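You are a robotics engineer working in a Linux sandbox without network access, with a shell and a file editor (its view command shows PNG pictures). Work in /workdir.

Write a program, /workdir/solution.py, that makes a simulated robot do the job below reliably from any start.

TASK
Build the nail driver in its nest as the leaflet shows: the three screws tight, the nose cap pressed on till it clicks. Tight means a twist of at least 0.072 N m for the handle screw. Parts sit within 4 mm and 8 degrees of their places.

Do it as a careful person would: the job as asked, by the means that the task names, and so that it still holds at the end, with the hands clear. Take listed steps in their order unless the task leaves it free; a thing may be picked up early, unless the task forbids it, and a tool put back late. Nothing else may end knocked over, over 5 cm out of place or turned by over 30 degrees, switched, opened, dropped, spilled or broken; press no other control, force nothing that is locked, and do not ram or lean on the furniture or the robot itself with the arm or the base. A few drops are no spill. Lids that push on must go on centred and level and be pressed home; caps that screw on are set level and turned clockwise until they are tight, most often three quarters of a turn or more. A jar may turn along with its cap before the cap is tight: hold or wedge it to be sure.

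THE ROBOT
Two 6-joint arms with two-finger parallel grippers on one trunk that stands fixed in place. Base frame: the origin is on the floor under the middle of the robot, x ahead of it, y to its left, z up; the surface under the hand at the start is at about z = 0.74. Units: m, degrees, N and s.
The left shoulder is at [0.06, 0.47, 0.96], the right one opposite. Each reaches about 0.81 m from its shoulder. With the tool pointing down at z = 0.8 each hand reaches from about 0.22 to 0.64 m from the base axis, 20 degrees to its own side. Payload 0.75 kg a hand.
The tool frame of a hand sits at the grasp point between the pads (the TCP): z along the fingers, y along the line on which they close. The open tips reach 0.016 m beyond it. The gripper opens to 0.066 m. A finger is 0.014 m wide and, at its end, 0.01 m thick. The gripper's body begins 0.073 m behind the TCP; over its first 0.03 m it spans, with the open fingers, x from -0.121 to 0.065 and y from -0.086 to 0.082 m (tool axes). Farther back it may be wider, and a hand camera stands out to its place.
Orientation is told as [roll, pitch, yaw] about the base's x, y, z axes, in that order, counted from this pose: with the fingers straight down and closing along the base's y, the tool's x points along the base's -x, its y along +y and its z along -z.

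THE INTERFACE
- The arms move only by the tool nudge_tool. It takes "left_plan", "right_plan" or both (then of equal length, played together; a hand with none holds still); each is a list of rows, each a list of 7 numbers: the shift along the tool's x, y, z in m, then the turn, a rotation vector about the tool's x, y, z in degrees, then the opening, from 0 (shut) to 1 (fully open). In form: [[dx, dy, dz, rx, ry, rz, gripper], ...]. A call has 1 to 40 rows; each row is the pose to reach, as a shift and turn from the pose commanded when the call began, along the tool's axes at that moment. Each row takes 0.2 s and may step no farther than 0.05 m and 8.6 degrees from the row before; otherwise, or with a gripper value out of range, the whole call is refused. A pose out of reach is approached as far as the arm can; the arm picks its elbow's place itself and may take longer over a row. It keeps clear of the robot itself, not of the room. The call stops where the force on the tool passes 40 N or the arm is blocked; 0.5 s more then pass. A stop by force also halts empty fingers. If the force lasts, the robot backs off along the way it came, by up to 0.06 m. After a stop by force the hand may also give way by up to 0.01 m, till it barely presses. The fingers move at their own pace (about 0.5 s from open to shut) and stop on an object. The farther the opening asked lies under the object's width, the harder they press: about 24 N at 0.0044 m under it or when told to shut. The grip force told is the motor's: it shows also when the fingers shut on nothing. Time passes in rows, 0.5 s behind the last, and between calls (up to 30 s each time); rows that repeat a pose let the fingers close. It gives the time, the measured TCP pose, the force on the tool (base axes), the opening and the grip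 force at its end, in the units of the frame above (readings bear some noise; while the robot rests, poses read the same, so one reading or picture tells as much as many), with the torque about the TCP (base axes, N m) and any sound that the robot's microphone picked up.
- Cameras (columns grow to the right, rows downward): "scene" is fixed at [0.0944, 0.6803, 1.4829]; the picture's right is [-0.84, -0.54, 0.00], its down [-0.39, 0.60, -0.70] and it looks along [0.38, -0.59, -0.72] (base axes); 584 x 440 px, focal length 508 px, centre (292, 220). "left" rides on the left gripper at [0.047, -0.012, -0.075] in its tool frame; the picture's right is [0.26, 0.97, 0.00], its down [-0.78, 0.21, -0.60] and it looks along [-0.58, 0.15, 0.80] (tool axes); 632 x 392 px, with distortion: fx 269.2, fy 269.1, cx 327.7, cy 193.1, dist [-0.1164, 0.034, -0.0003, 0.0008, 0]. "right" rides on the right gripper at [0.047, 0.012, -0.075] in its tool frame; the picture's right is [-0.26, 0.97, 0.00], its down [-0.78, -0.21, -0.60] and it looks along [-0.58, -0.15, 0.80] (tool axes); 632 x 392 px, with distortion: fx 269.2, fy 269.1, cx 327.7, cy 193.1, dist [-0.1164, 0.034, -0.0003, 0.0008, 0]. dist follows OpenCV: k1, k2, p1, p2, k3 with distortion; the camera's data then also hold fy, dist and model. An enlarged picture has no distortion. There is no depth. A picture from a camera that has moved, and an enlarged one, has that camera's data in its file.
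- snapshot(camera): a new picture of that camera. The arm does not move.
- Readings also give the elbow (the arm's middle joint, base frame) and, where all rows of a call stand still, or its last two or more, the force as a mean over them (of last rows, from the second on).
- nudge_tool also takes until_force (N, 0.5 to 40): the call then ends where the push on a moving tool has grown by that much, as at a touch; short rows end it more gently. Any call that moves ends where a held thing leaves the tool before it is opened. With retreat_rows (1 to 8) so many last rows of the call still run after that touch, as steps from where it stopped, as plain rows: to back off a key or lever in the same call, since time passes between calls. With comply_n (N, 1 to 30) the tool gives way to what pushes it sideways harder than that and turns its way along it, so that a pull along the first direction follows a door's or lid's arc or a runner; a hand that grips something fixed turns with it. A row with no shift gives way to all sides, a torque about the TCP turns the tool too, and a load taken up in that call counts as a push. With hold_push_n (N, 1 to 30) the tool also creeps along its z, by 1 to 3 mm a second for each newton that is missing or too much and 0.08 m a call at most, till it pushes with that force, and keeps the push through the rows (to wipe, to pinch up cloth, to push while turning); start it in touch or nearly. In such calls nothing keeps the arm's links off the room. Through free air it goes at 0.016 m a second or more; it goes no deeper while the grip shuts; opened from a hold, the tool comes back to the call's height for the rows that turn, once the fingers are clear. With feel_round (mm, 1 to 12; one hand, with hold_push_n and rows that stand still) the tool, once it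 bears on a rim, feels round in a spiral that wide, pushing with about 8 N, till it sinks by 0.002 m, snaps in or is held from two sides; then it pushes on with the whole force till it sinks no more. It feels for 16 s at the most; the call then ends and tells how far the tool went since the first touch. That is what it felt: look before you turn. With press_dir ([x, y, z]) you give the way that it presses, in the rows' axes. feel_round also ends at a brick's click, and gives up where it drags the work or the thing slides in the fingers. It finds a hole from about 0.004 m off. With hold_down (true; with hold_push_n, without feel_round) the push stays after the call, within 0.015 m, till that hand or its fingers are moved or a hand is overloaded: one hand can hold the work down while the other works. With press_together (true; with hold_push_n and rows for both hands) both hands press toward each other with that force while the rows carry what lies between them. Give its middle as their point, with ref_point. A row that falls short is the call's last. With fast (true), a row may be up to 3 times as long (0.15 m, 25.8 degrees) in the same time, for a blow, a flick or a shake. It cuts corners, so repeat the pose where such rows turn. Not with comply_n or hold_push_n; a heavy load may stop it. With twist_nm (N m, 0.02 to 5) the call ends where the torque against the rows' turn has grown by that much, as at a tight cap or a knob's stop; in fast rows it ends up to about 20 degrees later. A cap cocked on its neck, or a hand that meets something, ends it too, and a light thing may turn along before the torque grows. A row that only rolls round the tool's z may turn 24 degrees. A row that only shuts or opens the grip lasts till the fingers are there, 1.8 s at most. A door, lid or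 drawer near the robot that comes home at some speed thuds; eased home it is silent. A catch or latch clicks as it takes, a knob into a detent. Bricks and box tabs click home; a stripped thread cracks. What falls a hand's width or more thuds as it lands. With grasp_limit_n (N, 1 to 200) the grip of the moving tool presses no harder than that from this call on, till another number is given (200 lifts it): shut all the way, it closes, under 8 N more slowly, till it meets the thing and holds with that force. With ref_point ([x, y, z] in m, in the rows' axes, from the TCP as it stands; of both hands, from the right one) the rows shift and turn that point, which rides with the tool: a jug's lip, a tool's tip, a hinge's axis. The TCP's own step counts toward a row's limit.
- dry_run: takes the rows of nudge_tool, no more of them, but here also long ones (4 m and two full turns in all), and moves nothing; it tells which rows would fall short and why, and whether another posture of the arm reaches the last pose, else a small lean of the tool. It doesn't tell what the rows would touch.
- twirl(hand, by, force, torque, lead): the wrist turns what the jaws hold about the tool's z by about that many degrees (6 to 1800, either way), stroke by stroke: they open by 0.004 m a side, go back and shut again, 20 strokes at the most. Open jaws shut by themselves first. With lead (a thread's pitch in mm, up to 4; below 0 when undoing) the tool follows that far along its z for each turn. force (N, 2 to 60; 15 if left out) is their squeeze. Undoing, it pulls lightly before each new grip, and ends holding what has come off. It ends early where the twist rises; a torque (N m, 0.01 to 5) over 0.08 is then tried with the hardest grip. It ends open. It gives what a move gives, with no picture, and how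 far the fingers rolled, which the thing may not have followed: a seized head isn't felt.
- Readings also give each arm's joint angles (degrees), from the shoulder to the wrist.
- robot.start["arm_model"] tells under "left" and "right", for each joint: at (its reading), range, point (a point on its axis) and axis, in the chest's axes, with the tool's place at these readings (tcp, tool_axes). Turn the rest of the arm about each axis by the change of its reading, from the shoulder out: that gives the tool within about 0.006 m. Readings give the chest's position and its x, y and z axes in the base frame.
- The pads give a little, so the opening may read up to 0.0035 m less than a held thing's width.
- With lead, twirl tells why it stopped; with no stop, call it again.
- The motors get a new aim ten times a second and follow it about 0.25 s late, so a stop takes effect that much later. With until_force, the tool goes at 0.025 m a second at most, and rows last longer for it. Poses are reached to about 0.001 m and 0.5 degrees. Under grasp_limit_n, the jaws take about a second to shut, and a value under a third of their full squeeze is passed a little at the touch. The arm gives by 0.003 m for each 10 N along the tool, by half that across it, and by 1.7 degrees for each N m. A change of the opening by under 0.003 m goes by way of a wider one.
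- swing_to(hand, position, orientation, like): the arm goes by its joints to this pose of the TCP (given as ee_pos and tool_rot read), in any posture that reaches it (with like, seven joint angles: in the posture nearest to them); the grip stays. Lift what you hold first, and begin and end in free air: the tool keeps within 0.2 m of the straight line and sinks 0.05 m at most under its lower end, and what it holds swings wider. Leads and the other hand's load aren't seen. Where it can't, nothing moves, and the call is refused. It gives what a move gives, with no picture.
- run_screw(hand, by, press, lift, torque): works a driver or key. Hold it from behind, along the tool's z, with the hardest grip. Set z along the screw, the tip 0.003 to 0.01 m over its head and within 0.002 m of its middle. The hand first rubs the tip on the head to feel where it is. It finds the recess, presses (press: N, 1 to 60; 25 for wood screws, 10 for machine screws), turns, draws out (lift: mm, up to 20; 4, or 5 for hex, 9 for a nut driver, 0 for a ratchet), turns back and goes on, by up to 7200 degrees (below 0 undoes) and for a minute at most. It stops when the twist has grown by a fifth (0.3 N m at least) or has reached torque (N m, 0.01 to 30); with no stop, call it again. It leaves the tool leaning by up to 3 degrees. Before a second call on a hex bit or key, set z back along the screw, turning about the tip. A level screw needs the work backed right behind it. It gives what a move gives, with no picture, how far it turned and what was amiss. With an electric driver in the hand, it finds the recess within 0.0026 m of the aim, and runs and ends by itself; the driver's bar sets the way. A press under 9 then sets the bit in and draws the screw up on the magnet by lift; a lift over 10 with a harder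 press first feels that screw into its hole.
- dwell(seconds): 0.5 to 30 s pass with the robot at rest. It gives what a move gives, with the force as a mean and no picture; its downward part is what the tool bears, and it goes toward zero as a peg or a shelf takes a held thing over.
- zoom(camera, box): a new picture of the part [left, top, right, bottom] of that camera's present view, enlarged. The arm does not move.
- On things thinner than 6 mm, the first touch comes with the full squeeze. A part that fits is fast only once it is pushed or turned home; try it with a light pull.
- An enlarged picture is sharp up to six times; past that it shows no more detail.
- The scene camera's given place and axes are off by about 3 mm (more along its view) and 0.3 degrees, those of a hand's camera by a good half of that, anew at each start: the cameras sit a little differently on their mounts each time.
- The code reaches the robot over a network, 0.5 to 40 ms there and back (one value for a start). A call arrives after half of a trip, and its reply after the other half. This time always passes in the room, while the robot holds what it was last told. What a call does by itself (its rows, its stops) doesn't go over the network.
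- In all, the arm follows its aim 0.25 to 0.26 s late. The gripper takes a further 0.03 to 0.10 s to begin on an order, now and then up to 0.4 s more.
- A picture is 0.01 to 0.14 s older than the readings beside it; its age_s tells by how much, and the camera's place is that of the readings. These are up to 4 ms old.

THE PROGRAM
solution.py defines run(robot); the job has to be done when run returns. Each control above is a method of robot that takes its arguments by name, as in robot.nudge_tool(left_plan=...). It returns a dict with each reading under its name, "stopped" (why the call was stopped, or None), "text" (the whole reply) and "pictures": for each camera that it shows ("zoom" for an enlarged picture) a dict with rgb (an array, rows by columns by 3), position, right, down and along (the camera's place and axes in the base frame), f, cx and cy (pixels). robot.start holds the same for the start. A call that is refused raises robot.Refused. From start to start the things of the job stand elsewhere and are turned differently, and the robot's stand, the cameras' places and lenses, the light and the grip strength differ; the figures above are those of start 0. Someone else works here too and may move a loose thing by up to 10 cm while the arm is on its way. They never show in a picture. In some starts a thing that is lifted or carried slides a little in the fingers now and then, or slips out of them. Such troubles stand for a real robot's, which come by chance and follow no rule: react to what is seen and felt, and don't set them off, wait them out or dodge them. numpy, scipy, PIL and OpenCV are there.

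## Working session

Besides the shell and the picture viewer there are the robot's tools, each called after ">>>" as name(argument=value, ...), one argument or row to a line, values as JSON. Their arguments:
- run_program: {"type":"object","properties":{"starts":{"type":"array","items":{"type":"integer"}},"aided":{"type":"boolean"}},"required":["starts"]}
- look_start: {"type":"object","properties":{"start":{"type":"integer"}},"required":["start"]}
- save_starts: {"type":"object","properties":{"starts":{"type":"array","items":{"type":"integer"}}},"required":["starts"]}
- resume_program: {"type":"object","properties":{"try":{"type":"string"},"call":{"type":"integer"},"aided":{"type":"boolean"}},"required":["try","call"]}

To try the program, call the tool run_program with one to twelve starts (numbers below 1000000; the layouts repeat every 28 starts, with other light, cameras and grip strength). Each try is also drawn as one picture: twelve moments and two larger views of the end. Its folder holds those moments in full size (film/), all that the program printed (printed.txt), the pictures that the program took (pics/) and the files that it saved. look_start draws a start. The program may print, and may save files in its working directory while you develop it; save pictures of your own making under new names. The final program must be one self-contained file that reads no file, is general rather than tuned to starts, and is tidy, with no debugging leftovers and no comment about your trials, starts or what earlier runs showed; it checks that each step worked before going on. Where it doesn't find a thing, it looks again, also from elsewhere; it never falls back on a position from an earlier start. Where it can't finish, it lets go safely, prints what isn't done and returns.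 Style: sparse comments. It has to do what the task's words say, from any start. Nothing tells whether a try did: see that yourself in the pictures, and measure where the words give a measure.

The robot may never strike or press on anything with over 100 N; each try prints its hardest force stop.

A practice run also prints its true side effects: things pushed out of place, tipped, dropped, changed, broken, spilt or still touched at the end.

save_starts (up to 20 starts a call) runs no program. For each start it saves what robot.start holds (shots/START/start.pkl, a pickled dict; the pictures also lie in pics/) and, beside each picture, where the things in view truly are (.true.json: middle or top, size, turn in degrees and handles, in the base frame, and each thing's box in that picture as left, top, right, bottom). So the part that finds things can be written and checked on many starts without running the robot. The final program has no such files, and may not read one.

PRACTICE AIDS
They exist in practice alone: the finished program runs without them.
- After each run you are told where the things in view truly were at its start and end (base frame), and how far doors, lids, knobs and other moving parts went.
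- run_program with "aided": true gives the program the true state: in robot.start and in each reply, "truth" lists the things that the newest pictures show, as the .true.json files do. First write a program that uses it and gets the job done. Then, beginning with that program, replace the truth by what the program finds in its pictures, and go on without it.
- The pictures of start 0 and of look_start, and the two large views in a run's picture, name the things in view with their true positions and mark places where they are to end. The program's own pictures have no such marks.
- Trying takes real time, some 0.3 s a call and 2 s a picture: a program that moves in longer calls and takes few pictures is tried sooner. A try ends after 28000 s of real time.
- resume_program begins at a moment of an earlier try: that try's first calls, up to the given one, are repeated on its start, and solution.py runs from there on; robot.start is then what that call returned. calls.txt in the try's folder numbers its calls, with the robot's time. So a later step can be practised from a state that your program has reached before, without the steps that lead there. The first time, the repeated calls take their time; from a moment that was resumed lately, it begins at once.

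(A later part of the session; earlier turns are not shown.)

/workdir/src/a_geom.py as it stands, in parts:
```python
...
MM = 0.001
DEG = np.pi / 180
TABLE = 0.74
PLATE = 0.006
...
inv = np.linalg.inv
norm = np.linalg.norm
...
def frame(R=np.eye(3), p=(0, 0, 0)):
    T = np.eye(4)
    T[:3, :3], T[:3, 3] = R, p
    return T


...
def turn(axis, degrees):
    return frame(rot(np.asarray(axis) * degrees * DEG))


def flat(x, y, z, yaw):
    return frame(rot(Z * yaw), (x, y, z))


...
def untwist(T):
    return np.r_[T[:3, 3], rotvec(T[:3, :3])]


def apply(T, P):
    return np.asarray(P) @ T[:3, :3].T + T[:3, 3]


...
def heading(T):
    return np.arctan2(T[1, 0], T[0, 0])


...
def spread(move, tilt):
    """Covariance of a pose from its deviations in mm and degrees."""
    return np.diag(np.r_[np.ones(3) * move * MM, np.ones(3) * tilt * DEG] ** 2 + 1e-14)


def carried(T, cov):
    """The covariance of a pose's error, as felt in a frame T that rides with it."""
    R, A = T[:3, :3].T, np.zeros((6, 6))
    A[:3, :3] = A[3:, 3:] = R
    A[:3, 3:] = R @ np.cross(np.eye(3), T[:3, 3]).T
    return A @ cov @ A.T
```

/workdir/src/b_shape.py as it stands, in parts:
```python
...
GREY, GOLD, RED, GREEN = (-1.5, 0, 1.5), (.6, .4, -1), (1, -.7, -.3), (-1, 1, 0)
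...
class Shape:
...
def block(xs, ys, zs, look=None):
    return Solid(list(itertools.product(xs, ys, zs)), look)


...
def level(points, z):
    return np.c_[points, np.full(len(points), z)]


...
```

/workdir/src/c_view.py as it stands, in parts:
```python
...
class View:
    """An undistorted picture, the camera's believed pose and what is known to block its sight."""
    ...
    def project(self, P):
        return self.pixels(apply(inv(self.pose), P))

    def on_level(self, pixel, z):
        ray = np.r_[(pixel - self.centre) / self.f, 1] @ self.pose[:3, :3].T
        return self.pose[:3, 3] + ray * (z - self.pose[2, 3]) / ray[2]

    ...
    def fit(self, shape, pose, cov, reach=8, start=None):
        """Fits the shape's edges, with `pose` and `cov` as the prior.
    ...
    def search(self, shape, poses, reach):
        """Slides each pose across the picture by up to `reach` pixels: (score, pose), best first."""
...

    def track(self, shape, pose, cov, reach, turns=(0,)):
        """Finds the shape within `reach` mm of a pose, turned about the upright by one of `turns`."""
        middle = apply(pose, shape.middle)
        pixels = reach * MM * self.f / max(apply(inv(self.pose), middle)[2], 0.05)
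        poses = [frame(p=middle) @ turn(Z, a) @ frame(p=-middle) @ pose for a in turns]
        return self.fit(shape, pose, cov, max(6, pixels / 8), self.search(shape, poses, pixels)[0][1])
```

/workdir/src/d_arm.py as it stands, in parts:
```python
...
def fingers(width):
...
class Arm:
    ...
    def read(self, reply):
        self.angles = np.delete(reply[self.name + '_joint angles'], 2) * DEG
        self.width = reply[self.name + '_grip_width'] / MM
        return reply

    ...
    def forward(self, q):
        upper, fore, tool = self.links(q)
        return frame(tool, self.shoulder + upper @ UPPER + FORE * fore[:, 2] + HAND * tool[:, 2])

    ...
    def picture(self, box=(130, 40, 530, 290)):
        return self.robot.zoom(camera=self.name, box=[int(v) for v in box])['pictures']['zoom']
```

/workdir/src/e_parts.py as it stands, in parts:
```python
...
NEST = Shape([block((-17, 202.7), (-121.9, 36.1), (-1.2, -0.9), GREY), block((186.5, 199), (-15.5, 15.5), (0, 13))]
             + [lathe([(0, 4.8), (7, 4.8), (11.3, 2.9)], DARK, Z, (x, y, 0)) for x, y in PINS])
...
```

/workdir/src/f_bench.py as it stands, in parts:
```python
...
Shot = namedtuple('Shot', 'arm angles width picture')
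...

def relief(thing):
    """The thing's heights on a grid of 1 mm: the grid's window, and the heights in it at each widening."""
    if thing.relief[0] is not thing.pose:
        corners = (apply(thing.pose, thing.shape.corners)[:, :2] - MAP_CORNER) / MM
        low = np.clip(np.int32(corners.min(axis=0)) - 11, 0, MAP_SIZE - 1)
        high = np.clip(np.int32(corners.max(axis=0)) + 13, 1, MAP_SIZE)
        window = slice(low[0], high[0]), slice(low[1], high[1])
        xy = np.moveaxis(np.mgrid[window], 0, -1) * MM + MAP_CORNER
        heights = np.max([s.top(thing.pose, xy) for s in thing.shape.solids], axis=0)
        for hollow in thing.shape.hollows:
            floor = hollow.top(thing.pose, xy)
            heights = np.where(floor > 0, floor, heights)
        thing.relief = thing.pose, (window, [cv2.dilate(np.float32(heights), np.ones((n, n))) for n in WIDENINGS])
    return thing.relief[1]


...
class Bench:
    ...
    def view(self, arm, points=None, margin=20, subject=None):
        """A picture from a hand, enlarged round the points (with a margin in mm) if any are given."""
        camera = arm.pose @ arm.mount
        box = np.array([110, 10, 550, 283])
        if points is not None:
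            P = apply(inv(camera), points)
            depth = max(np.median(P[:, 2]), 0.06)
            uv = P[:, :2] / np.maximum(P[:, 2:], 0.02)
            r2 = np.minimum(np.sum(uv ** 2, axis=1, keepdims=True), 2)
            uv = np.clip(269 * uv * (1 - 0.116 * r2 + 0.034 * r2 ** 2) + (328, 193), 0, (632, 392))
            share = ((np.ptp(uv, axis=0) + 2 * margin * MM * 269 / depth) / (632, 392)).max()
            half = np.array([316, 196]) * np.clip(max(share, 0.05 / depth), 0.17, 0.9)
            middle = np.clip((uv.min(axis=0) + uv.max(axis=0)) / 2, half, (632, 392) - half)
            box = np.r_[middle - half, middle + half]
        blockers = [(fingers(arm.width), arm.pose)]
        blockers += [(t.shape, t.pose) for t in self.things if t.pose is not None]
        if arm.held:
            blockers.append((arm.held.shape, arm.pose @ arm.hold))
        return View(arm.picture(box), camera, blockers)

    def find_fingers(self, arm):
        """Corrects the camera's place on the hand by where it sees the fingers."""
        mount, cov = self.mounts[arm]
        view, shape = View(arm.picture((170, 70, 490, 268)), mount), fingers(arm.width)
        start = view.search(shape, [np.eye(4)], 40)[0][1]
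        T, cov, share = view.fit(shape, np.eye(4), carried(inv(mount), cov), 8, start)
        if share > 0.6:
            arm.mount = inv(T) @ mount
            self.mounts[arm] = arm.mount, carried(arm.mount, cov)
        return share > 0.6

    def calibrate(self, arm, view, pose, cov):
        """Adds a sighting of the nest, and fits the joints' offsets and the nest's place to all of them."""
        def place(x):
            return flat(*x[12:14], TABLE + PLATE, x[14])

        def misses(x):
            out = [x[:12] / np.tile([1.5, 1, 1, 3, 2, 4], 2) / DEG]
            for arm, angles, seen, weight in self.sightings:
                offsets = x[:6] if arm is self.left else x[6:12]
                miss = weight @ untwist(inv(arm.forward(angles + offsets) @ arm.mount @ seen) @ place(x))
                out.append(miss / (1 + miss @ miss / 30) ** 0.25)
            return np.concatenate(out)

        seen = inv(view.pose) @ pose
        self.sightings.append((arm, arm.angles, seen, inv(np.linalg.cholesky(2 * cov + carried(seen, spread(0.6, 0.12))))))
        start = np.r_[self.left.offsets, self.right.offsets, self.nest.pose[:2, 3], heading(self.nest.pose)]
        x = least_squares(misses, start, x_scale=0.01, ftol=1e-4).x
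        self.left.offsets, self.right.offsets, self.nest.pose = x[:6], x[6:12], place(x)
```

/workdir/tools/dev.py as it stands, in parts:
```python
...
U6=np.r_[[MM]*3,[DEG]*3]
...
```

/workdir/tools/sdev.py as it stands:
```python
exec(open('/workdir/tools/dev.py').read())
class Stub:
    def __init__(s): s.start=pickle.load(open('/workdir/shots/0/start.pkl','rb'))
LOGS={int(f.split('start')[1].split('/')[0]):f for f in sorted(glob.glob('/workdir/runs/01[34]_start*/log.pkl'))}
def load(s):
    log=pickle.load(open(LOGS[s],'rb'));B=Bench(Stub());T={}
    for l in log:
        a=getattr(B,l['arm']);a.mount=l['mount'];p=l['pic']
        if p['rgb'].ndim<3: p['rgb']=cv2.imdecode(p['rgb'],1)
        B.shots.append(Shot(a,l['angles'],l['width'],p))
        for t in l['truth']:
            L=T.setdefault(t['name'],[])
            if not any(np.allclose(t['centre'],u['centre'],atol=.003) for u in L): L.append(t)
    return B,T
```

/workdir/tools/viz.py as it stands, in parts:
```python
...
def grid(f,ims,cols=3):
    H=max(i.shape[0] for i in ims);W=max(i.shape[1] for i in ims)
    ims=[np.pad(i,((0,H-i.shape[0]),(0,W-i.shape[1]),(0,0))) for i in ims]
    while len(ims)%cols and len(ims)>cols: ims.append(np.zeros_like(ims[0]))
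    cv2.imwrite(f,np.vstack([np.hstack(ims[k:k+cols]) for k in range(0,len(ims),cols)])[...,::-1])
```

View /tmp/m.png

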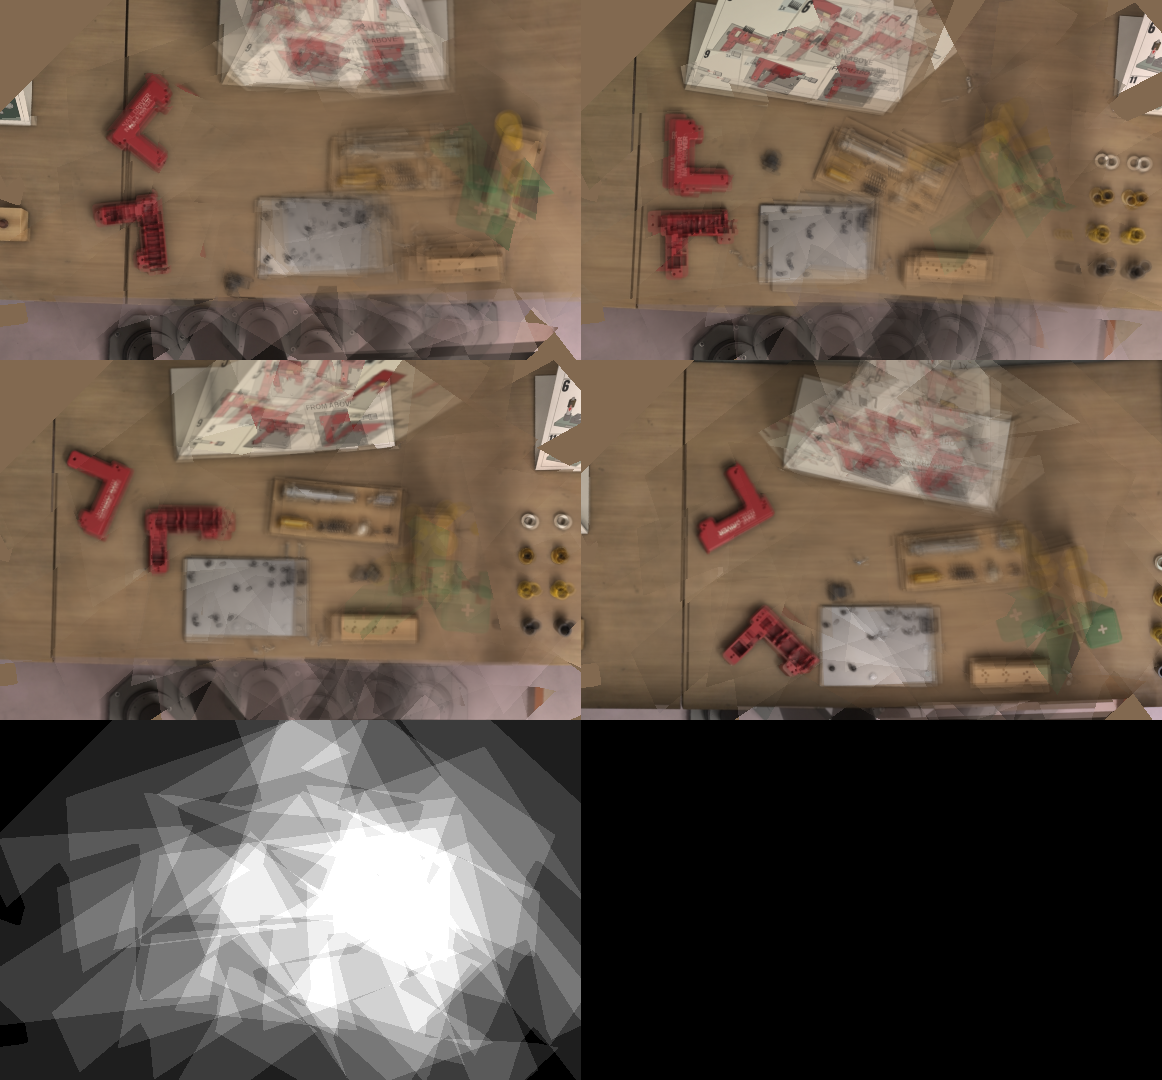

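```bash
cd /workdir; python3 - <<'E'
s=open('/workdir/src/c_view.py').read()
a=s.index("\n\n    def track(")
s=s[:a]+'''
    def sees(self, shape, pose):
        """The share of the shape that is in sight."""
        corners = shape.corners[::len(shape.corners) // 60 + 1]
        points = (corners + shape.middle) / 2
        return self.free(apply(inv(self.pose) @ pose, np.vstack([corners, points])), shape).mean()

    def track(self, shape, pose, cov, reach, turns=(0,)):
        """Finds the shape within `reach` mm of a pose, turned about the upright by one of `turns`."""
        middle = apply(pose, shape.middle)
        pixels = reach * MM * self.f / max(apply(inv(self.pose), middle)[2], 0.05)
        poses = [frame(p=middle) @ turn(Z, a) @ frame(p=-middle) @ pose for a in turns]
        return self.fit(shape, pose, cov, max(6, pixels / 8), self.search(shape, poses, pixels)[0][1])
'''
open('/workdir/src/c_view.py','w').write(s)
s=open('/workdir/src/f_bench.py').read()
s=s.replace("def calibrate(self, arm, view, pose, cov):","def calibrate(self, arm, angles, view, pose, cov):").replace("self.sightings.append((arm, arm.angles, seen,","self.sightings.append((arm, angles, seen,")
open('/workdir/src/f_bench.py','w').write(s)
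E
cat > src/g_survey.py <<'E'

# ---------------------------------------------------------------- finding things

CELL = 0.002
GRID = np.moveaxis(np.mgrid[0.2:0.86:CELL, -0.58:0.52:CELL], 0, -1)


def placed(shape, xy, z, yaw):
    """The pose that stands a shape on level z with its middle over xy."""
    return flat(*xy, z, yaw * DEG) @ frame(p=-shape.middle * (1, 1, 0))


class Survey:
    """The pictures taken from high up, laid over one another."""

    def __init__(self, bench):
        self.bench = bench
        self.views = [bench.recall(shot) for shot in bench.shots]

    def mosaic(self, z, images):
        """The mean of one image for each view, as they lie on the level z."""
        P = np.dstack([GRID, np.full(GRID.shape[:2], z)])
        total, count = 0, 0.3
        for view, image in zip(self.views, images):
            seen = apply(inv(view.pose), P)
            free = view.free(seen[::2, ::2].reshape(-1, 3)).reshape(seen[::2, ::2].shape[:2])
            free = cv2.resize(np.float32(free), GRID.shape[1::-1])
            uv = np.float32(view.pixels(seen))
            total, count = total + free * cv2.remap(image, uv[..., 0], uv[..., 1], cv2.INTER_LINEAR), count + free
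        return total / count

    def tinted(self, look, enough):
        """For each view, how much more than the table its pixels show a colour."""
        images = []
        for view in self.views:
            tint = np.log(view.soft) @ np.float32(look)
            seen = apply(inv(view.pose), level(GRID[40:-70:8, ::8].reshape(-1, 2), TABLE))
            uv = np.int32(view.pixels(seen[view.free(seen)]))
            table = np.median(tint[uv[:, 1], uv[:, 0]]) if len(uv) > 20 else np.inf
            images.append(np.float32(np.clip(2 * (tint - table) / enough - 1, 0, 1)))
        return images

    def spots(self, images, z, size, count):
        """The places where a patch about `size` mm wide stands out most."""
        mosaic, sigma = self.mosaic(z, images), size * MM / CELL / 3
        merit = cv2.GaussianBlur(mosaic, (0, 0), sigma) - 0.8 * cv2.GaussianBlur(mosaic, (0, 0), 2 * sigma)
        peaks = (merit > 0.01) & (merit == cv2.dilate(merit, np.ones((2 * int(sigma) + 3,) * 2)))
        return GRID[peaks][np.argsort(-merit[peaks])[:count]]
E
python3 - <<'E'
s=open('/workdir/src/f_bench.py').read()
a=s.index("        blockers = [(fingers(arm.width), arm.pose)]");b=s.index("    def find_fingers")
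s=s[:a]+'''        return self.recall(Shot(arm, arm.angles, arm.width, arm.picture(box)))

    def recall(self, shot):
        """The view that a shot gives, with all that is known by now."""
        arm = shot.arm
        hand = arm.forward(shot.angles + arm.offsets)
        blockers = [(fingers(shot.width), hand)] + [(t.shape, t.pose) for t in self.things if t.pose is not None]
        if arm.held:
            blockers.append((arm.held.shape, hand @ arm.hold))
        return View(shot.picture, hand @ arm.mount, blockers)

'''+s[b:]
open('/workdir/src/f_bench.py','w').write(s)
E
cat > /tmp/t.py <<'E'
exec(open('tools/sdev.py').read())
for s in LOGS:
    B,T=load(s);t=time.time();S=Survey(B)
    sp=S.spots(S.tinted(GREY,.5),TABLE+PLATE,170,3);t1=time.time()-t
    st=T['screw stand'][0]['centre'];x0=np.round((st[0]+.1-.412)/.05)*.05+.412;y0=np.round((st[1]+.35-.015)/.05)*.05+.015
    if s==31: x0,y0=.462,.065
    if s==44: x0,y0=.412,.165
    N=flat(x0,y0,.746,-np.pi/2)
    print(s,'%.1f'%t1,((sp-apply(N,NEST.middle)[:2])/MM).round().tolist())
    out=[]
    for xy in sp:
        P=placed(NEST,xy,.746,-90)
        vs=sorted(S.views,key=lambda v:-v.sees(NEST,P))[:3]
        out.append([v.track(NEST,P,carried(inv(v.pose)@P,spread(10,3)),50,(-12,-6,0,6,12))[2] for v in vs])
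    print(np.round(out,2).tolist(),'%.1f'%(time.time()-t))
E
python3 /tmp/t.py
```

```text
28 0.9 [[9.0, 6.0], [-169.0, 384.0], [419.0, -178.0]]
[[1.0, 1.0, 1.0], [0.27, 0.54, 0.03], [0.21, 0.34, 0.35]] 2.7
29 0.9 [[15.0, -8.0], [-219.0, -300.0], [-219.0, 480.0]]
[[1.0, 0.99, 1.0], [0.25, 0.1, 0.29], [0.24, 0.43, 0.33]] 2.9
30 0.7 [[-5.0, 12.0], [-169.0, -338.0], [489.0, -82.0]]
[[1.0, 1.0, 1.0], [0.37, 0.33, 0.36], [0.06, 0.19, 0.2]] 2.8
31 0.7 [[-219.0, -338.0], [13.0, -8.0], [-219.0, 426.0]]
[[0.11, 0.3, 0.23], [1.0, 1.0, 1.0], [0.24, 0.49, 0.0]] 2.7
32 0.8 [[3.0, 8.0], [407.0, -142.0], [-169.0, -342.0]]
[[1.0, 1.0, 1.0], [0.3, 0.18, 0.58], [0.36, 0.41, 0.47]] 3.4
35 0.9 [[-219.0, -312.0], [3.0, -18.0], [-219.0, 462.0]]
[[0.08, 0.26, 0.25], [1.0, 1.0, 1.0], [0.24, 0.42, 0.31]] 3.3
36 0.9 [[3.0, -16.0], [-169.0, -410.0], [379.0, -142.0]]
[[1.0, 1.0, 1.0], [0.49, 0.13, 0.39], [0.4, 0.27, 0.36]] 3.4
39 1.1 [[-9.0, -2.0], [291.0, 646.0], [-169.0, 336.0]]
[[1.0, 1.0, 1.0], [0.57, 1.0, 0.0], [0.43, 0.44, 0.42]] 3.0
43 0.9 [[-219.0, -426.0], [3.0, 22.0], [-219.0, 338.0]]
[[0.24, 0.25, 0.24], [1.0, 1.0, 1.0], [0.18, 0.48, 0.07]] 3.2
44 0.8 [[-43.0, -46.0], [311.0, -652.0], [327.0, -194.0]]
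[[0.7, 0.55, 0.78], [0.32, 0.34, 0.0], [0.09, 0.26, 0.38]] 3.2
49 0.8 [[11.0, 6.0], [-219.0, -430.0], [-219.0, 342.0]]
[[1.0, 0.99, 0.99], [0.27, 0.26, 0.32], [0.22, 0.4, 0.89]] 2.8
52 0.8 [[13.0, -2.0], [377.0, -184.0], [419.0, 84.0]]
[[1.0, 1.0, 1.0], [0.31, 0.45, 0.57], [0.27, 0.31, 0.22]] 3.0
55 1.2 [[5.0, -0.0], [-219.0, -268.0], [-219.0, 526.0]]
[[1.0, 1.0, 1.0], [0.28, 0.25, 0.3], [0.29, 0.41, 0.18]] 3.3
```

```bash
cd /workdir; cat >> src/g_survey.py <<'E'

    def best_views(self, shape, pose, count):
        """The views that show most of the shape, the nearer ones first."""
        seen = np.array([v.sees(shape, pose) for v in self.views])
        far = np.array([norm(v.pose[:3, 3] - pose[:3, 3]) for v in self.views])
        return [k for k in np.argsort(far - seen)[:count] if seen[k] > 0.4]

    def find_nest(self):
        """Finds the nest and calibrates both arms on it."""
        bench, found = self.bench, [(0.7, None)]
        for xy in self.spots(self.tinted(GREY, 0.5), TABLE + PLATE, 170, 5):
            pose, shares = placed(NEST, xy, TABLE + PLATE, -90), []
            for view in (self.views[k] for k in self.best_views(NEST, pose, 3)):
                seen, _, share = view.track(NEST, pose, unsure(view, pose, 10, 3), 80, range(-18, 19, 6))
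                shares.append(share * view.sees(NEST, seen) ** 0.2)
                if share > 0.8:
                    pose = placed(NEST, view.on_level(view.project(apply(seen, NEST.middle)), TABLE)[:2], TABLE + PLATE, -90)
            found.append((sum(shares) / 3, pose))
        bench.nest.pose = max(found, key=lambda f: f[0])[1]
        if bench.nest.pose is not None:
            for k in self.best_views(NEST, bench.nest.pose, 99):
                bench.sight_nest(bench.shots[k])
E
python3 - <<'E'
s=open('/workdir/src/f_bench.py').read()
a=s.index("    def calibrate(")
s=s[:a]+'''    def sight_nest(self, shot):
        """Looks for the nest in a shot, and calibrates on it if it shows well."""
        view, pose = self.recall(shot), self.nest.pose
        known = sum(s[0] is shot.arm for s in self.sightings)
        cov = unsure(view, pose, 10, 3)
        seen = view.track(NEST, pose, cov, 50 if known < 3 else 20, range(-12, 13, 6) if known < 3 else (0,))[0]
        seen, cov, share = view.fit(NEST, pose, cov, 4, seen)
        if share > 0.75:
            seen = inv(view.pose) @ seen
            weight = inv(np.linalg.cholesky(2 * cov + carried(seen, spread(0.6, 0.12))))
            self.sightings.append((shot.arm, shot.angles, seen, weight))
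            self.calibrate()

    def calibrate(self):
        """Fits the joints' offsets and the nest's place to all sightings."""
        def place(x):
            return flat(*x[12:14], TABLE + PLATE, x[14])

        def misses(x):
            out = [x[:12] / np.tile([1.5, 1, 1, 3, 2, 4], 2) / DEG]
            for arm, angles, seen, weight in self.sightings:
                offsets = x[:6] if arm is self.left else x[6:12]
                miss = weight @ untwist(inv(arm.forward(angles + offsets) @ arm.mount @ seen) @ place(x))
                out.append(miss / (1 + miss @ miss / 30) ** 0.25)
            return np.concatenate(out)

        start = np.r_[self.left.offsets, self.right.offsets, self.nest.pose[:2, 3], heading(self.nest.pose)]
        x = least_squares(misses, start, x_scale=0.01, ftol=1e-3).x
        self.left.offsets, self.right.offsets, self.nest.pose = x[:6], x[6:12], place(x)
'''
s=s.replace('''def relief(thing):''','''def unsure(view, pose, move, tilt):
    """The covariance of a pose, as it seems from a camera whose own is known to so many mm and degrees."""
    return carried(inv(view.pose) @ pose, spread(move, tilt))


def relief(thing):''')
open('/workdir/src/f_bench.py','w').write(s)
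E
cat >> tools/sdev.py <<'E'
def truenest(T):
    st=T['striker stand'][0]['centre'] if 'striker stand' in T else T['rusty striker'][0]['centre']
    return flat(st[0]+.02,st[1]-.515,.746,-np.pi/2)
def calibrated(s):
    B,T=load(s);f='/tmp/cal%d.pkl'%s
    import os
    if not os.path.exists(f):
        Survey(B).find_nest();pickle.dump((B.left.offsets,B.right.offsets,B.nest.pose),open(f,'wb'))
    B.left.offsets,B.right.offsets,B.nest.pose=pickle.load(open(f,'rb'));return B,T
def picture(S,z):
    return np.dstack([S.mosaic(z,[v.soft[...,c]-10 for v in S.views]) for c in range(3)])[::-1,::-1]
E
cat > /tmp/t.py <<'E'
exec(open('tools/sdev.py').read())
ims=[]
for s in LOGS:
    B,T=load(s);t=time.time();S=Survey(B);S.find_nest();pickle.dump((B.left.offsets,B.right.offsets,B.nest.pose),open('/tmp/cal%d.pkl'%s,'wb'))
    print(s,'%.1f'%(time.time()-t),[sum(q[0] is a for q in B.sightings) for a in B.arms],untwist(inv(truenest(T))@B.nest.pose)/U6,B.left.offsets/DEG,B.right.offsets/DEG)
    if s in(29,43,44,49,52,55): ims.append(np.clip(picture(Survey(B),.743)*1.3,0,255).astype(np.uint8))
grid('/tmp/m.png',ims,2)
E
python3 /tmp/t.py
```

```text
28 6.1 [4, 2] [ 1.21 -1.71  0.    0.    0.    0.19] [-0.5  -0.06 -0.06  1.78  0.73  1.64] [ 0.1  -0.15  0.09  0.36  0.02  1.08]
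29 7.2 [4, 4] [ 1.42  0.68  0.    0.    0.   -0.36] [-0.19 -0.43  0.07  1.39 -0.19  1.53] [-1.73 -0.48  0.36  4.33  0.41  2.56]
30 6.5 [3, 5] [ 2.52 -2.26  0.    0.    0.   -0.23] [ 0.79 -0.03 -0.11 -1.47  0.11  2.  ] [ 0.83 -0.31  0.71 -2.68  0.12  2.01]
31 7.4 [4, 6] [-0.34 -0.36  0.    0.    0.    0.06] [ 0.45 -0.05  0.14 -1.04  0.05  0.98] [-0.52 -0.05  0.09  2.15 -0.21 -2.45]
32 6.2 [4, 4] [ 2.58  4.58  0.    0.    0.   -0.28] [-0.19 -0.06 -0.24  0.99 -0.93 -1.02] [ 0.23  0.12 -0.08 -1.46 -0.27  0.52]
35 7.9 [4, 7] [-4.52 -0.75  0.    0.    0.    0.63] [-0.78 -0.02 -0.1   0.38  2.23  4.07] [-0.06 -0.29  0.2   1.99 -1.46  3.11]
36 6.4 [5, 2] [-2.45  3.41  0.    0.    0.    0.64] [-0.68  0.24 -0.33 -0.03  1.13 -2.08] [ 0.28  0.06 -0.38  0.61 -1.88  1.96]
39 6.5 [3, 6] [1.4  4.4  0.   0.   0.   0.12] [-0.11  0.31 -0.59 -0.09  0.31 -4.6 ] [ 0.85 -0.13  0.45 -1.99 -2.49 -0.48]
43 4.9 [4, 1] [ 4.36  6.55  0.    0.    0.   -0.83] [ 0.85 -0.01 -0.31 -0.07 -2.61  2.11] [-0.95 -0.1  -0.02  0.77  1.07 -4.21]
44 5.2 [3, 2] [-1.93 -5.36  0.    0.    0.    0.3 ] [ 0.93  0.1   0.27 -4.57  3.12 -1.12] [-1.15 -0.94  0.08  5.11  1.28  1.1 ]
49 5.4 [5, 1] [-1.01  3.81  0.    0.    0.   -0.2 ] [-0.22  0.04 -0.35  0.84  0.04  1.23] [-0.78 -0.08 -0.1   2.3  -0.5  -0.32]
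52 6.2 [3, 3] [-0.75 -1.    0.    0.    0.    0.12] [-0.54 -0.11  0.16  1.2   0.82  0.48] [-0.8  -0.31  0.07  2.21  0.68  1.39]
55 7.5 [3, 6] [-3.17  3.3   0.    0.    0.    0.67] [-1.39 -0.28 -0.2   2.42  1.57  2.74] [ 0.7   0.39 -0.6  -0.04 -1.77 -1.98]
```

View /tmp/m.png

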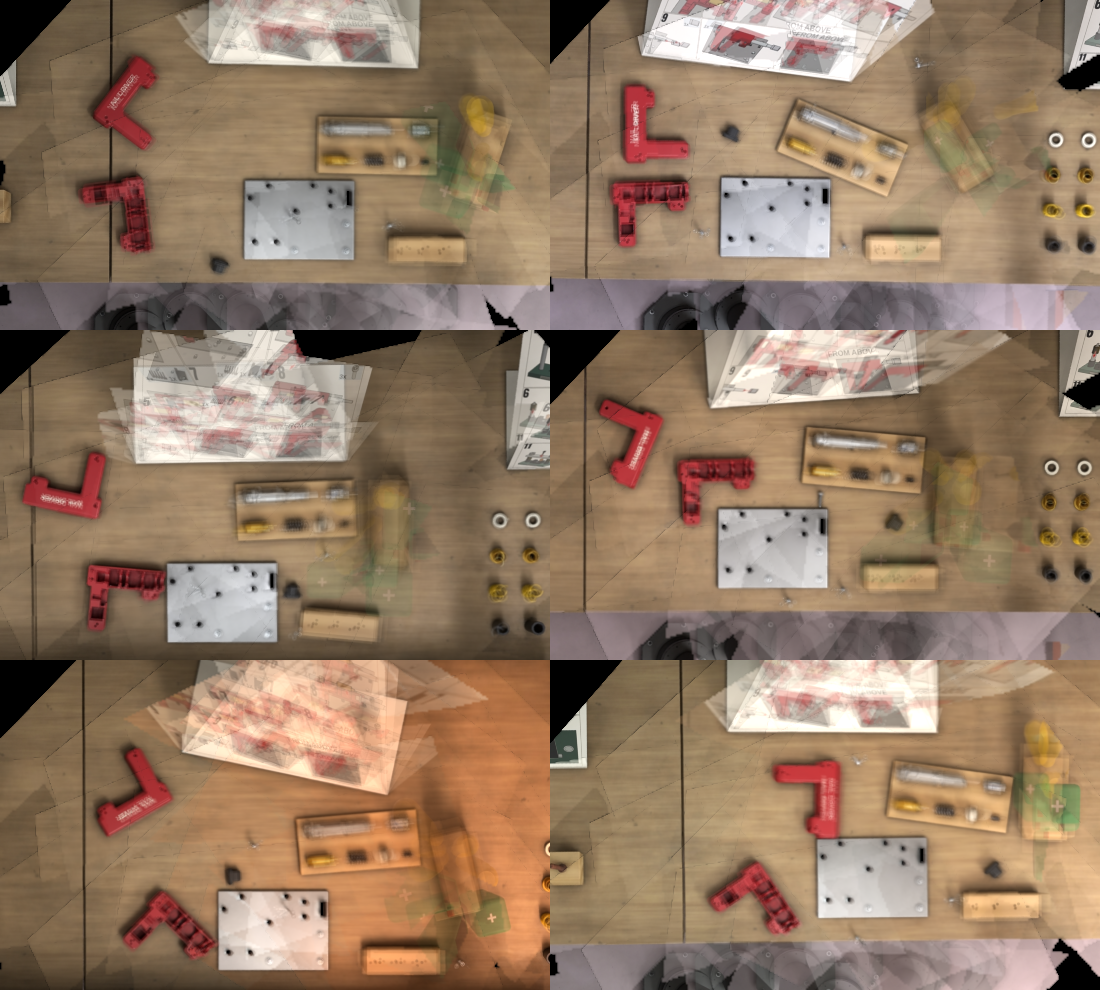

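```bash
cd /workdir; cat > /tmp/t.py <<'E'
exec(open('tools/sdev.py').read())
c=[]
for s in LOGS:
    B,T=calibrated(s);S=Survey(B);e=T['electric cross screwdriver'][0]
    sh=Shape([block((-25,25),(-25,25),(70,226))]);P=flat(*e['centre'][:2],TABLE,e['yaw']*DEG)
    for k,v in enumerate(S.views):
        if v.sees(sh,P)>.93:
            d=v.pose[:3,3]-e['centre'];c.append((norm(d[:2])/d[2],s,k,np.clip(v.rgb*1.4,0,255).astype(np.uint8),np.degrees(np.arctan2(d[1],d[0]))-e['yaw']))
c.sort(key=lambda r:-r[0]);print([(round(r[0],2),r[1],r[2],round(r[4])) for r in c])
grid('/tmp/m.png',[r[3] for r in c[:6]],2)
E
python3 /tmp/t.py; ls runs/005_start*/pics/ | grep -c png; python3 - <<'E'
import pickle,cv2,numpy as np
ims=[pickle.load(open(f'/workdir/runs/005_start{s}/log.pkl','rb')).get('electric cross screwdriver') for s in (5,15,20)]
cv2.imwrite('/tmp/m2.png',np.hstack([i['pictures']['zoom']['rgb'][:430,:,::-1] for i in ims if i]))
E
```

```text
[(np.float64(0.51), 44, 18, 26), (np.float64(0.48), 30, 19, 173), (np.float64(0.35), 52, 15, -18), (np.float64(0.34), 32, 19, 174), (np.float64(0.33), 43, 18, -73), (np.float64(0.32), 49, 13, 143), (np.float64(0.29), 31, 18, 49), (np.float64(0.28), 29, 18, -19), (np.float64(0.26), 31, 19, 152), (np.float64(0.25), 44, 13, 97), (np.float64(0.25), 28, 10, 8), (np.float64(0.25), 39, 16, 178), (np.float64(0.23), 55, 18, -70), (np.float64(0.21), 39, 18, 98), (np.float64(0.17), 30, 18, 131), (np.float64(0.16), 29, 16, 30), (np.float64(0.14), 44, 19, 67), (np.float64(0.13), 55, 16, 211), (np.float64(0.11), 31, 16, 14), (np.float64(0.08), 49, 19, 196), (np.float64(0.05), 36, 19, 162), (np.float64(0.05), 35, 18, 124)]
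36Traceback (most recent call last):
  File "<stdin>", line 3, in <module>
    return _nx.concatenate(arrs, 1, dtype=dtype, casting=casting)
           ~~~~~~~~~~~~~~~^^^^^^^^^^^^^^^^^^^^^^^^^^^^^^^^^^^^^^^
ValueError: need at least one array to concatenate
```

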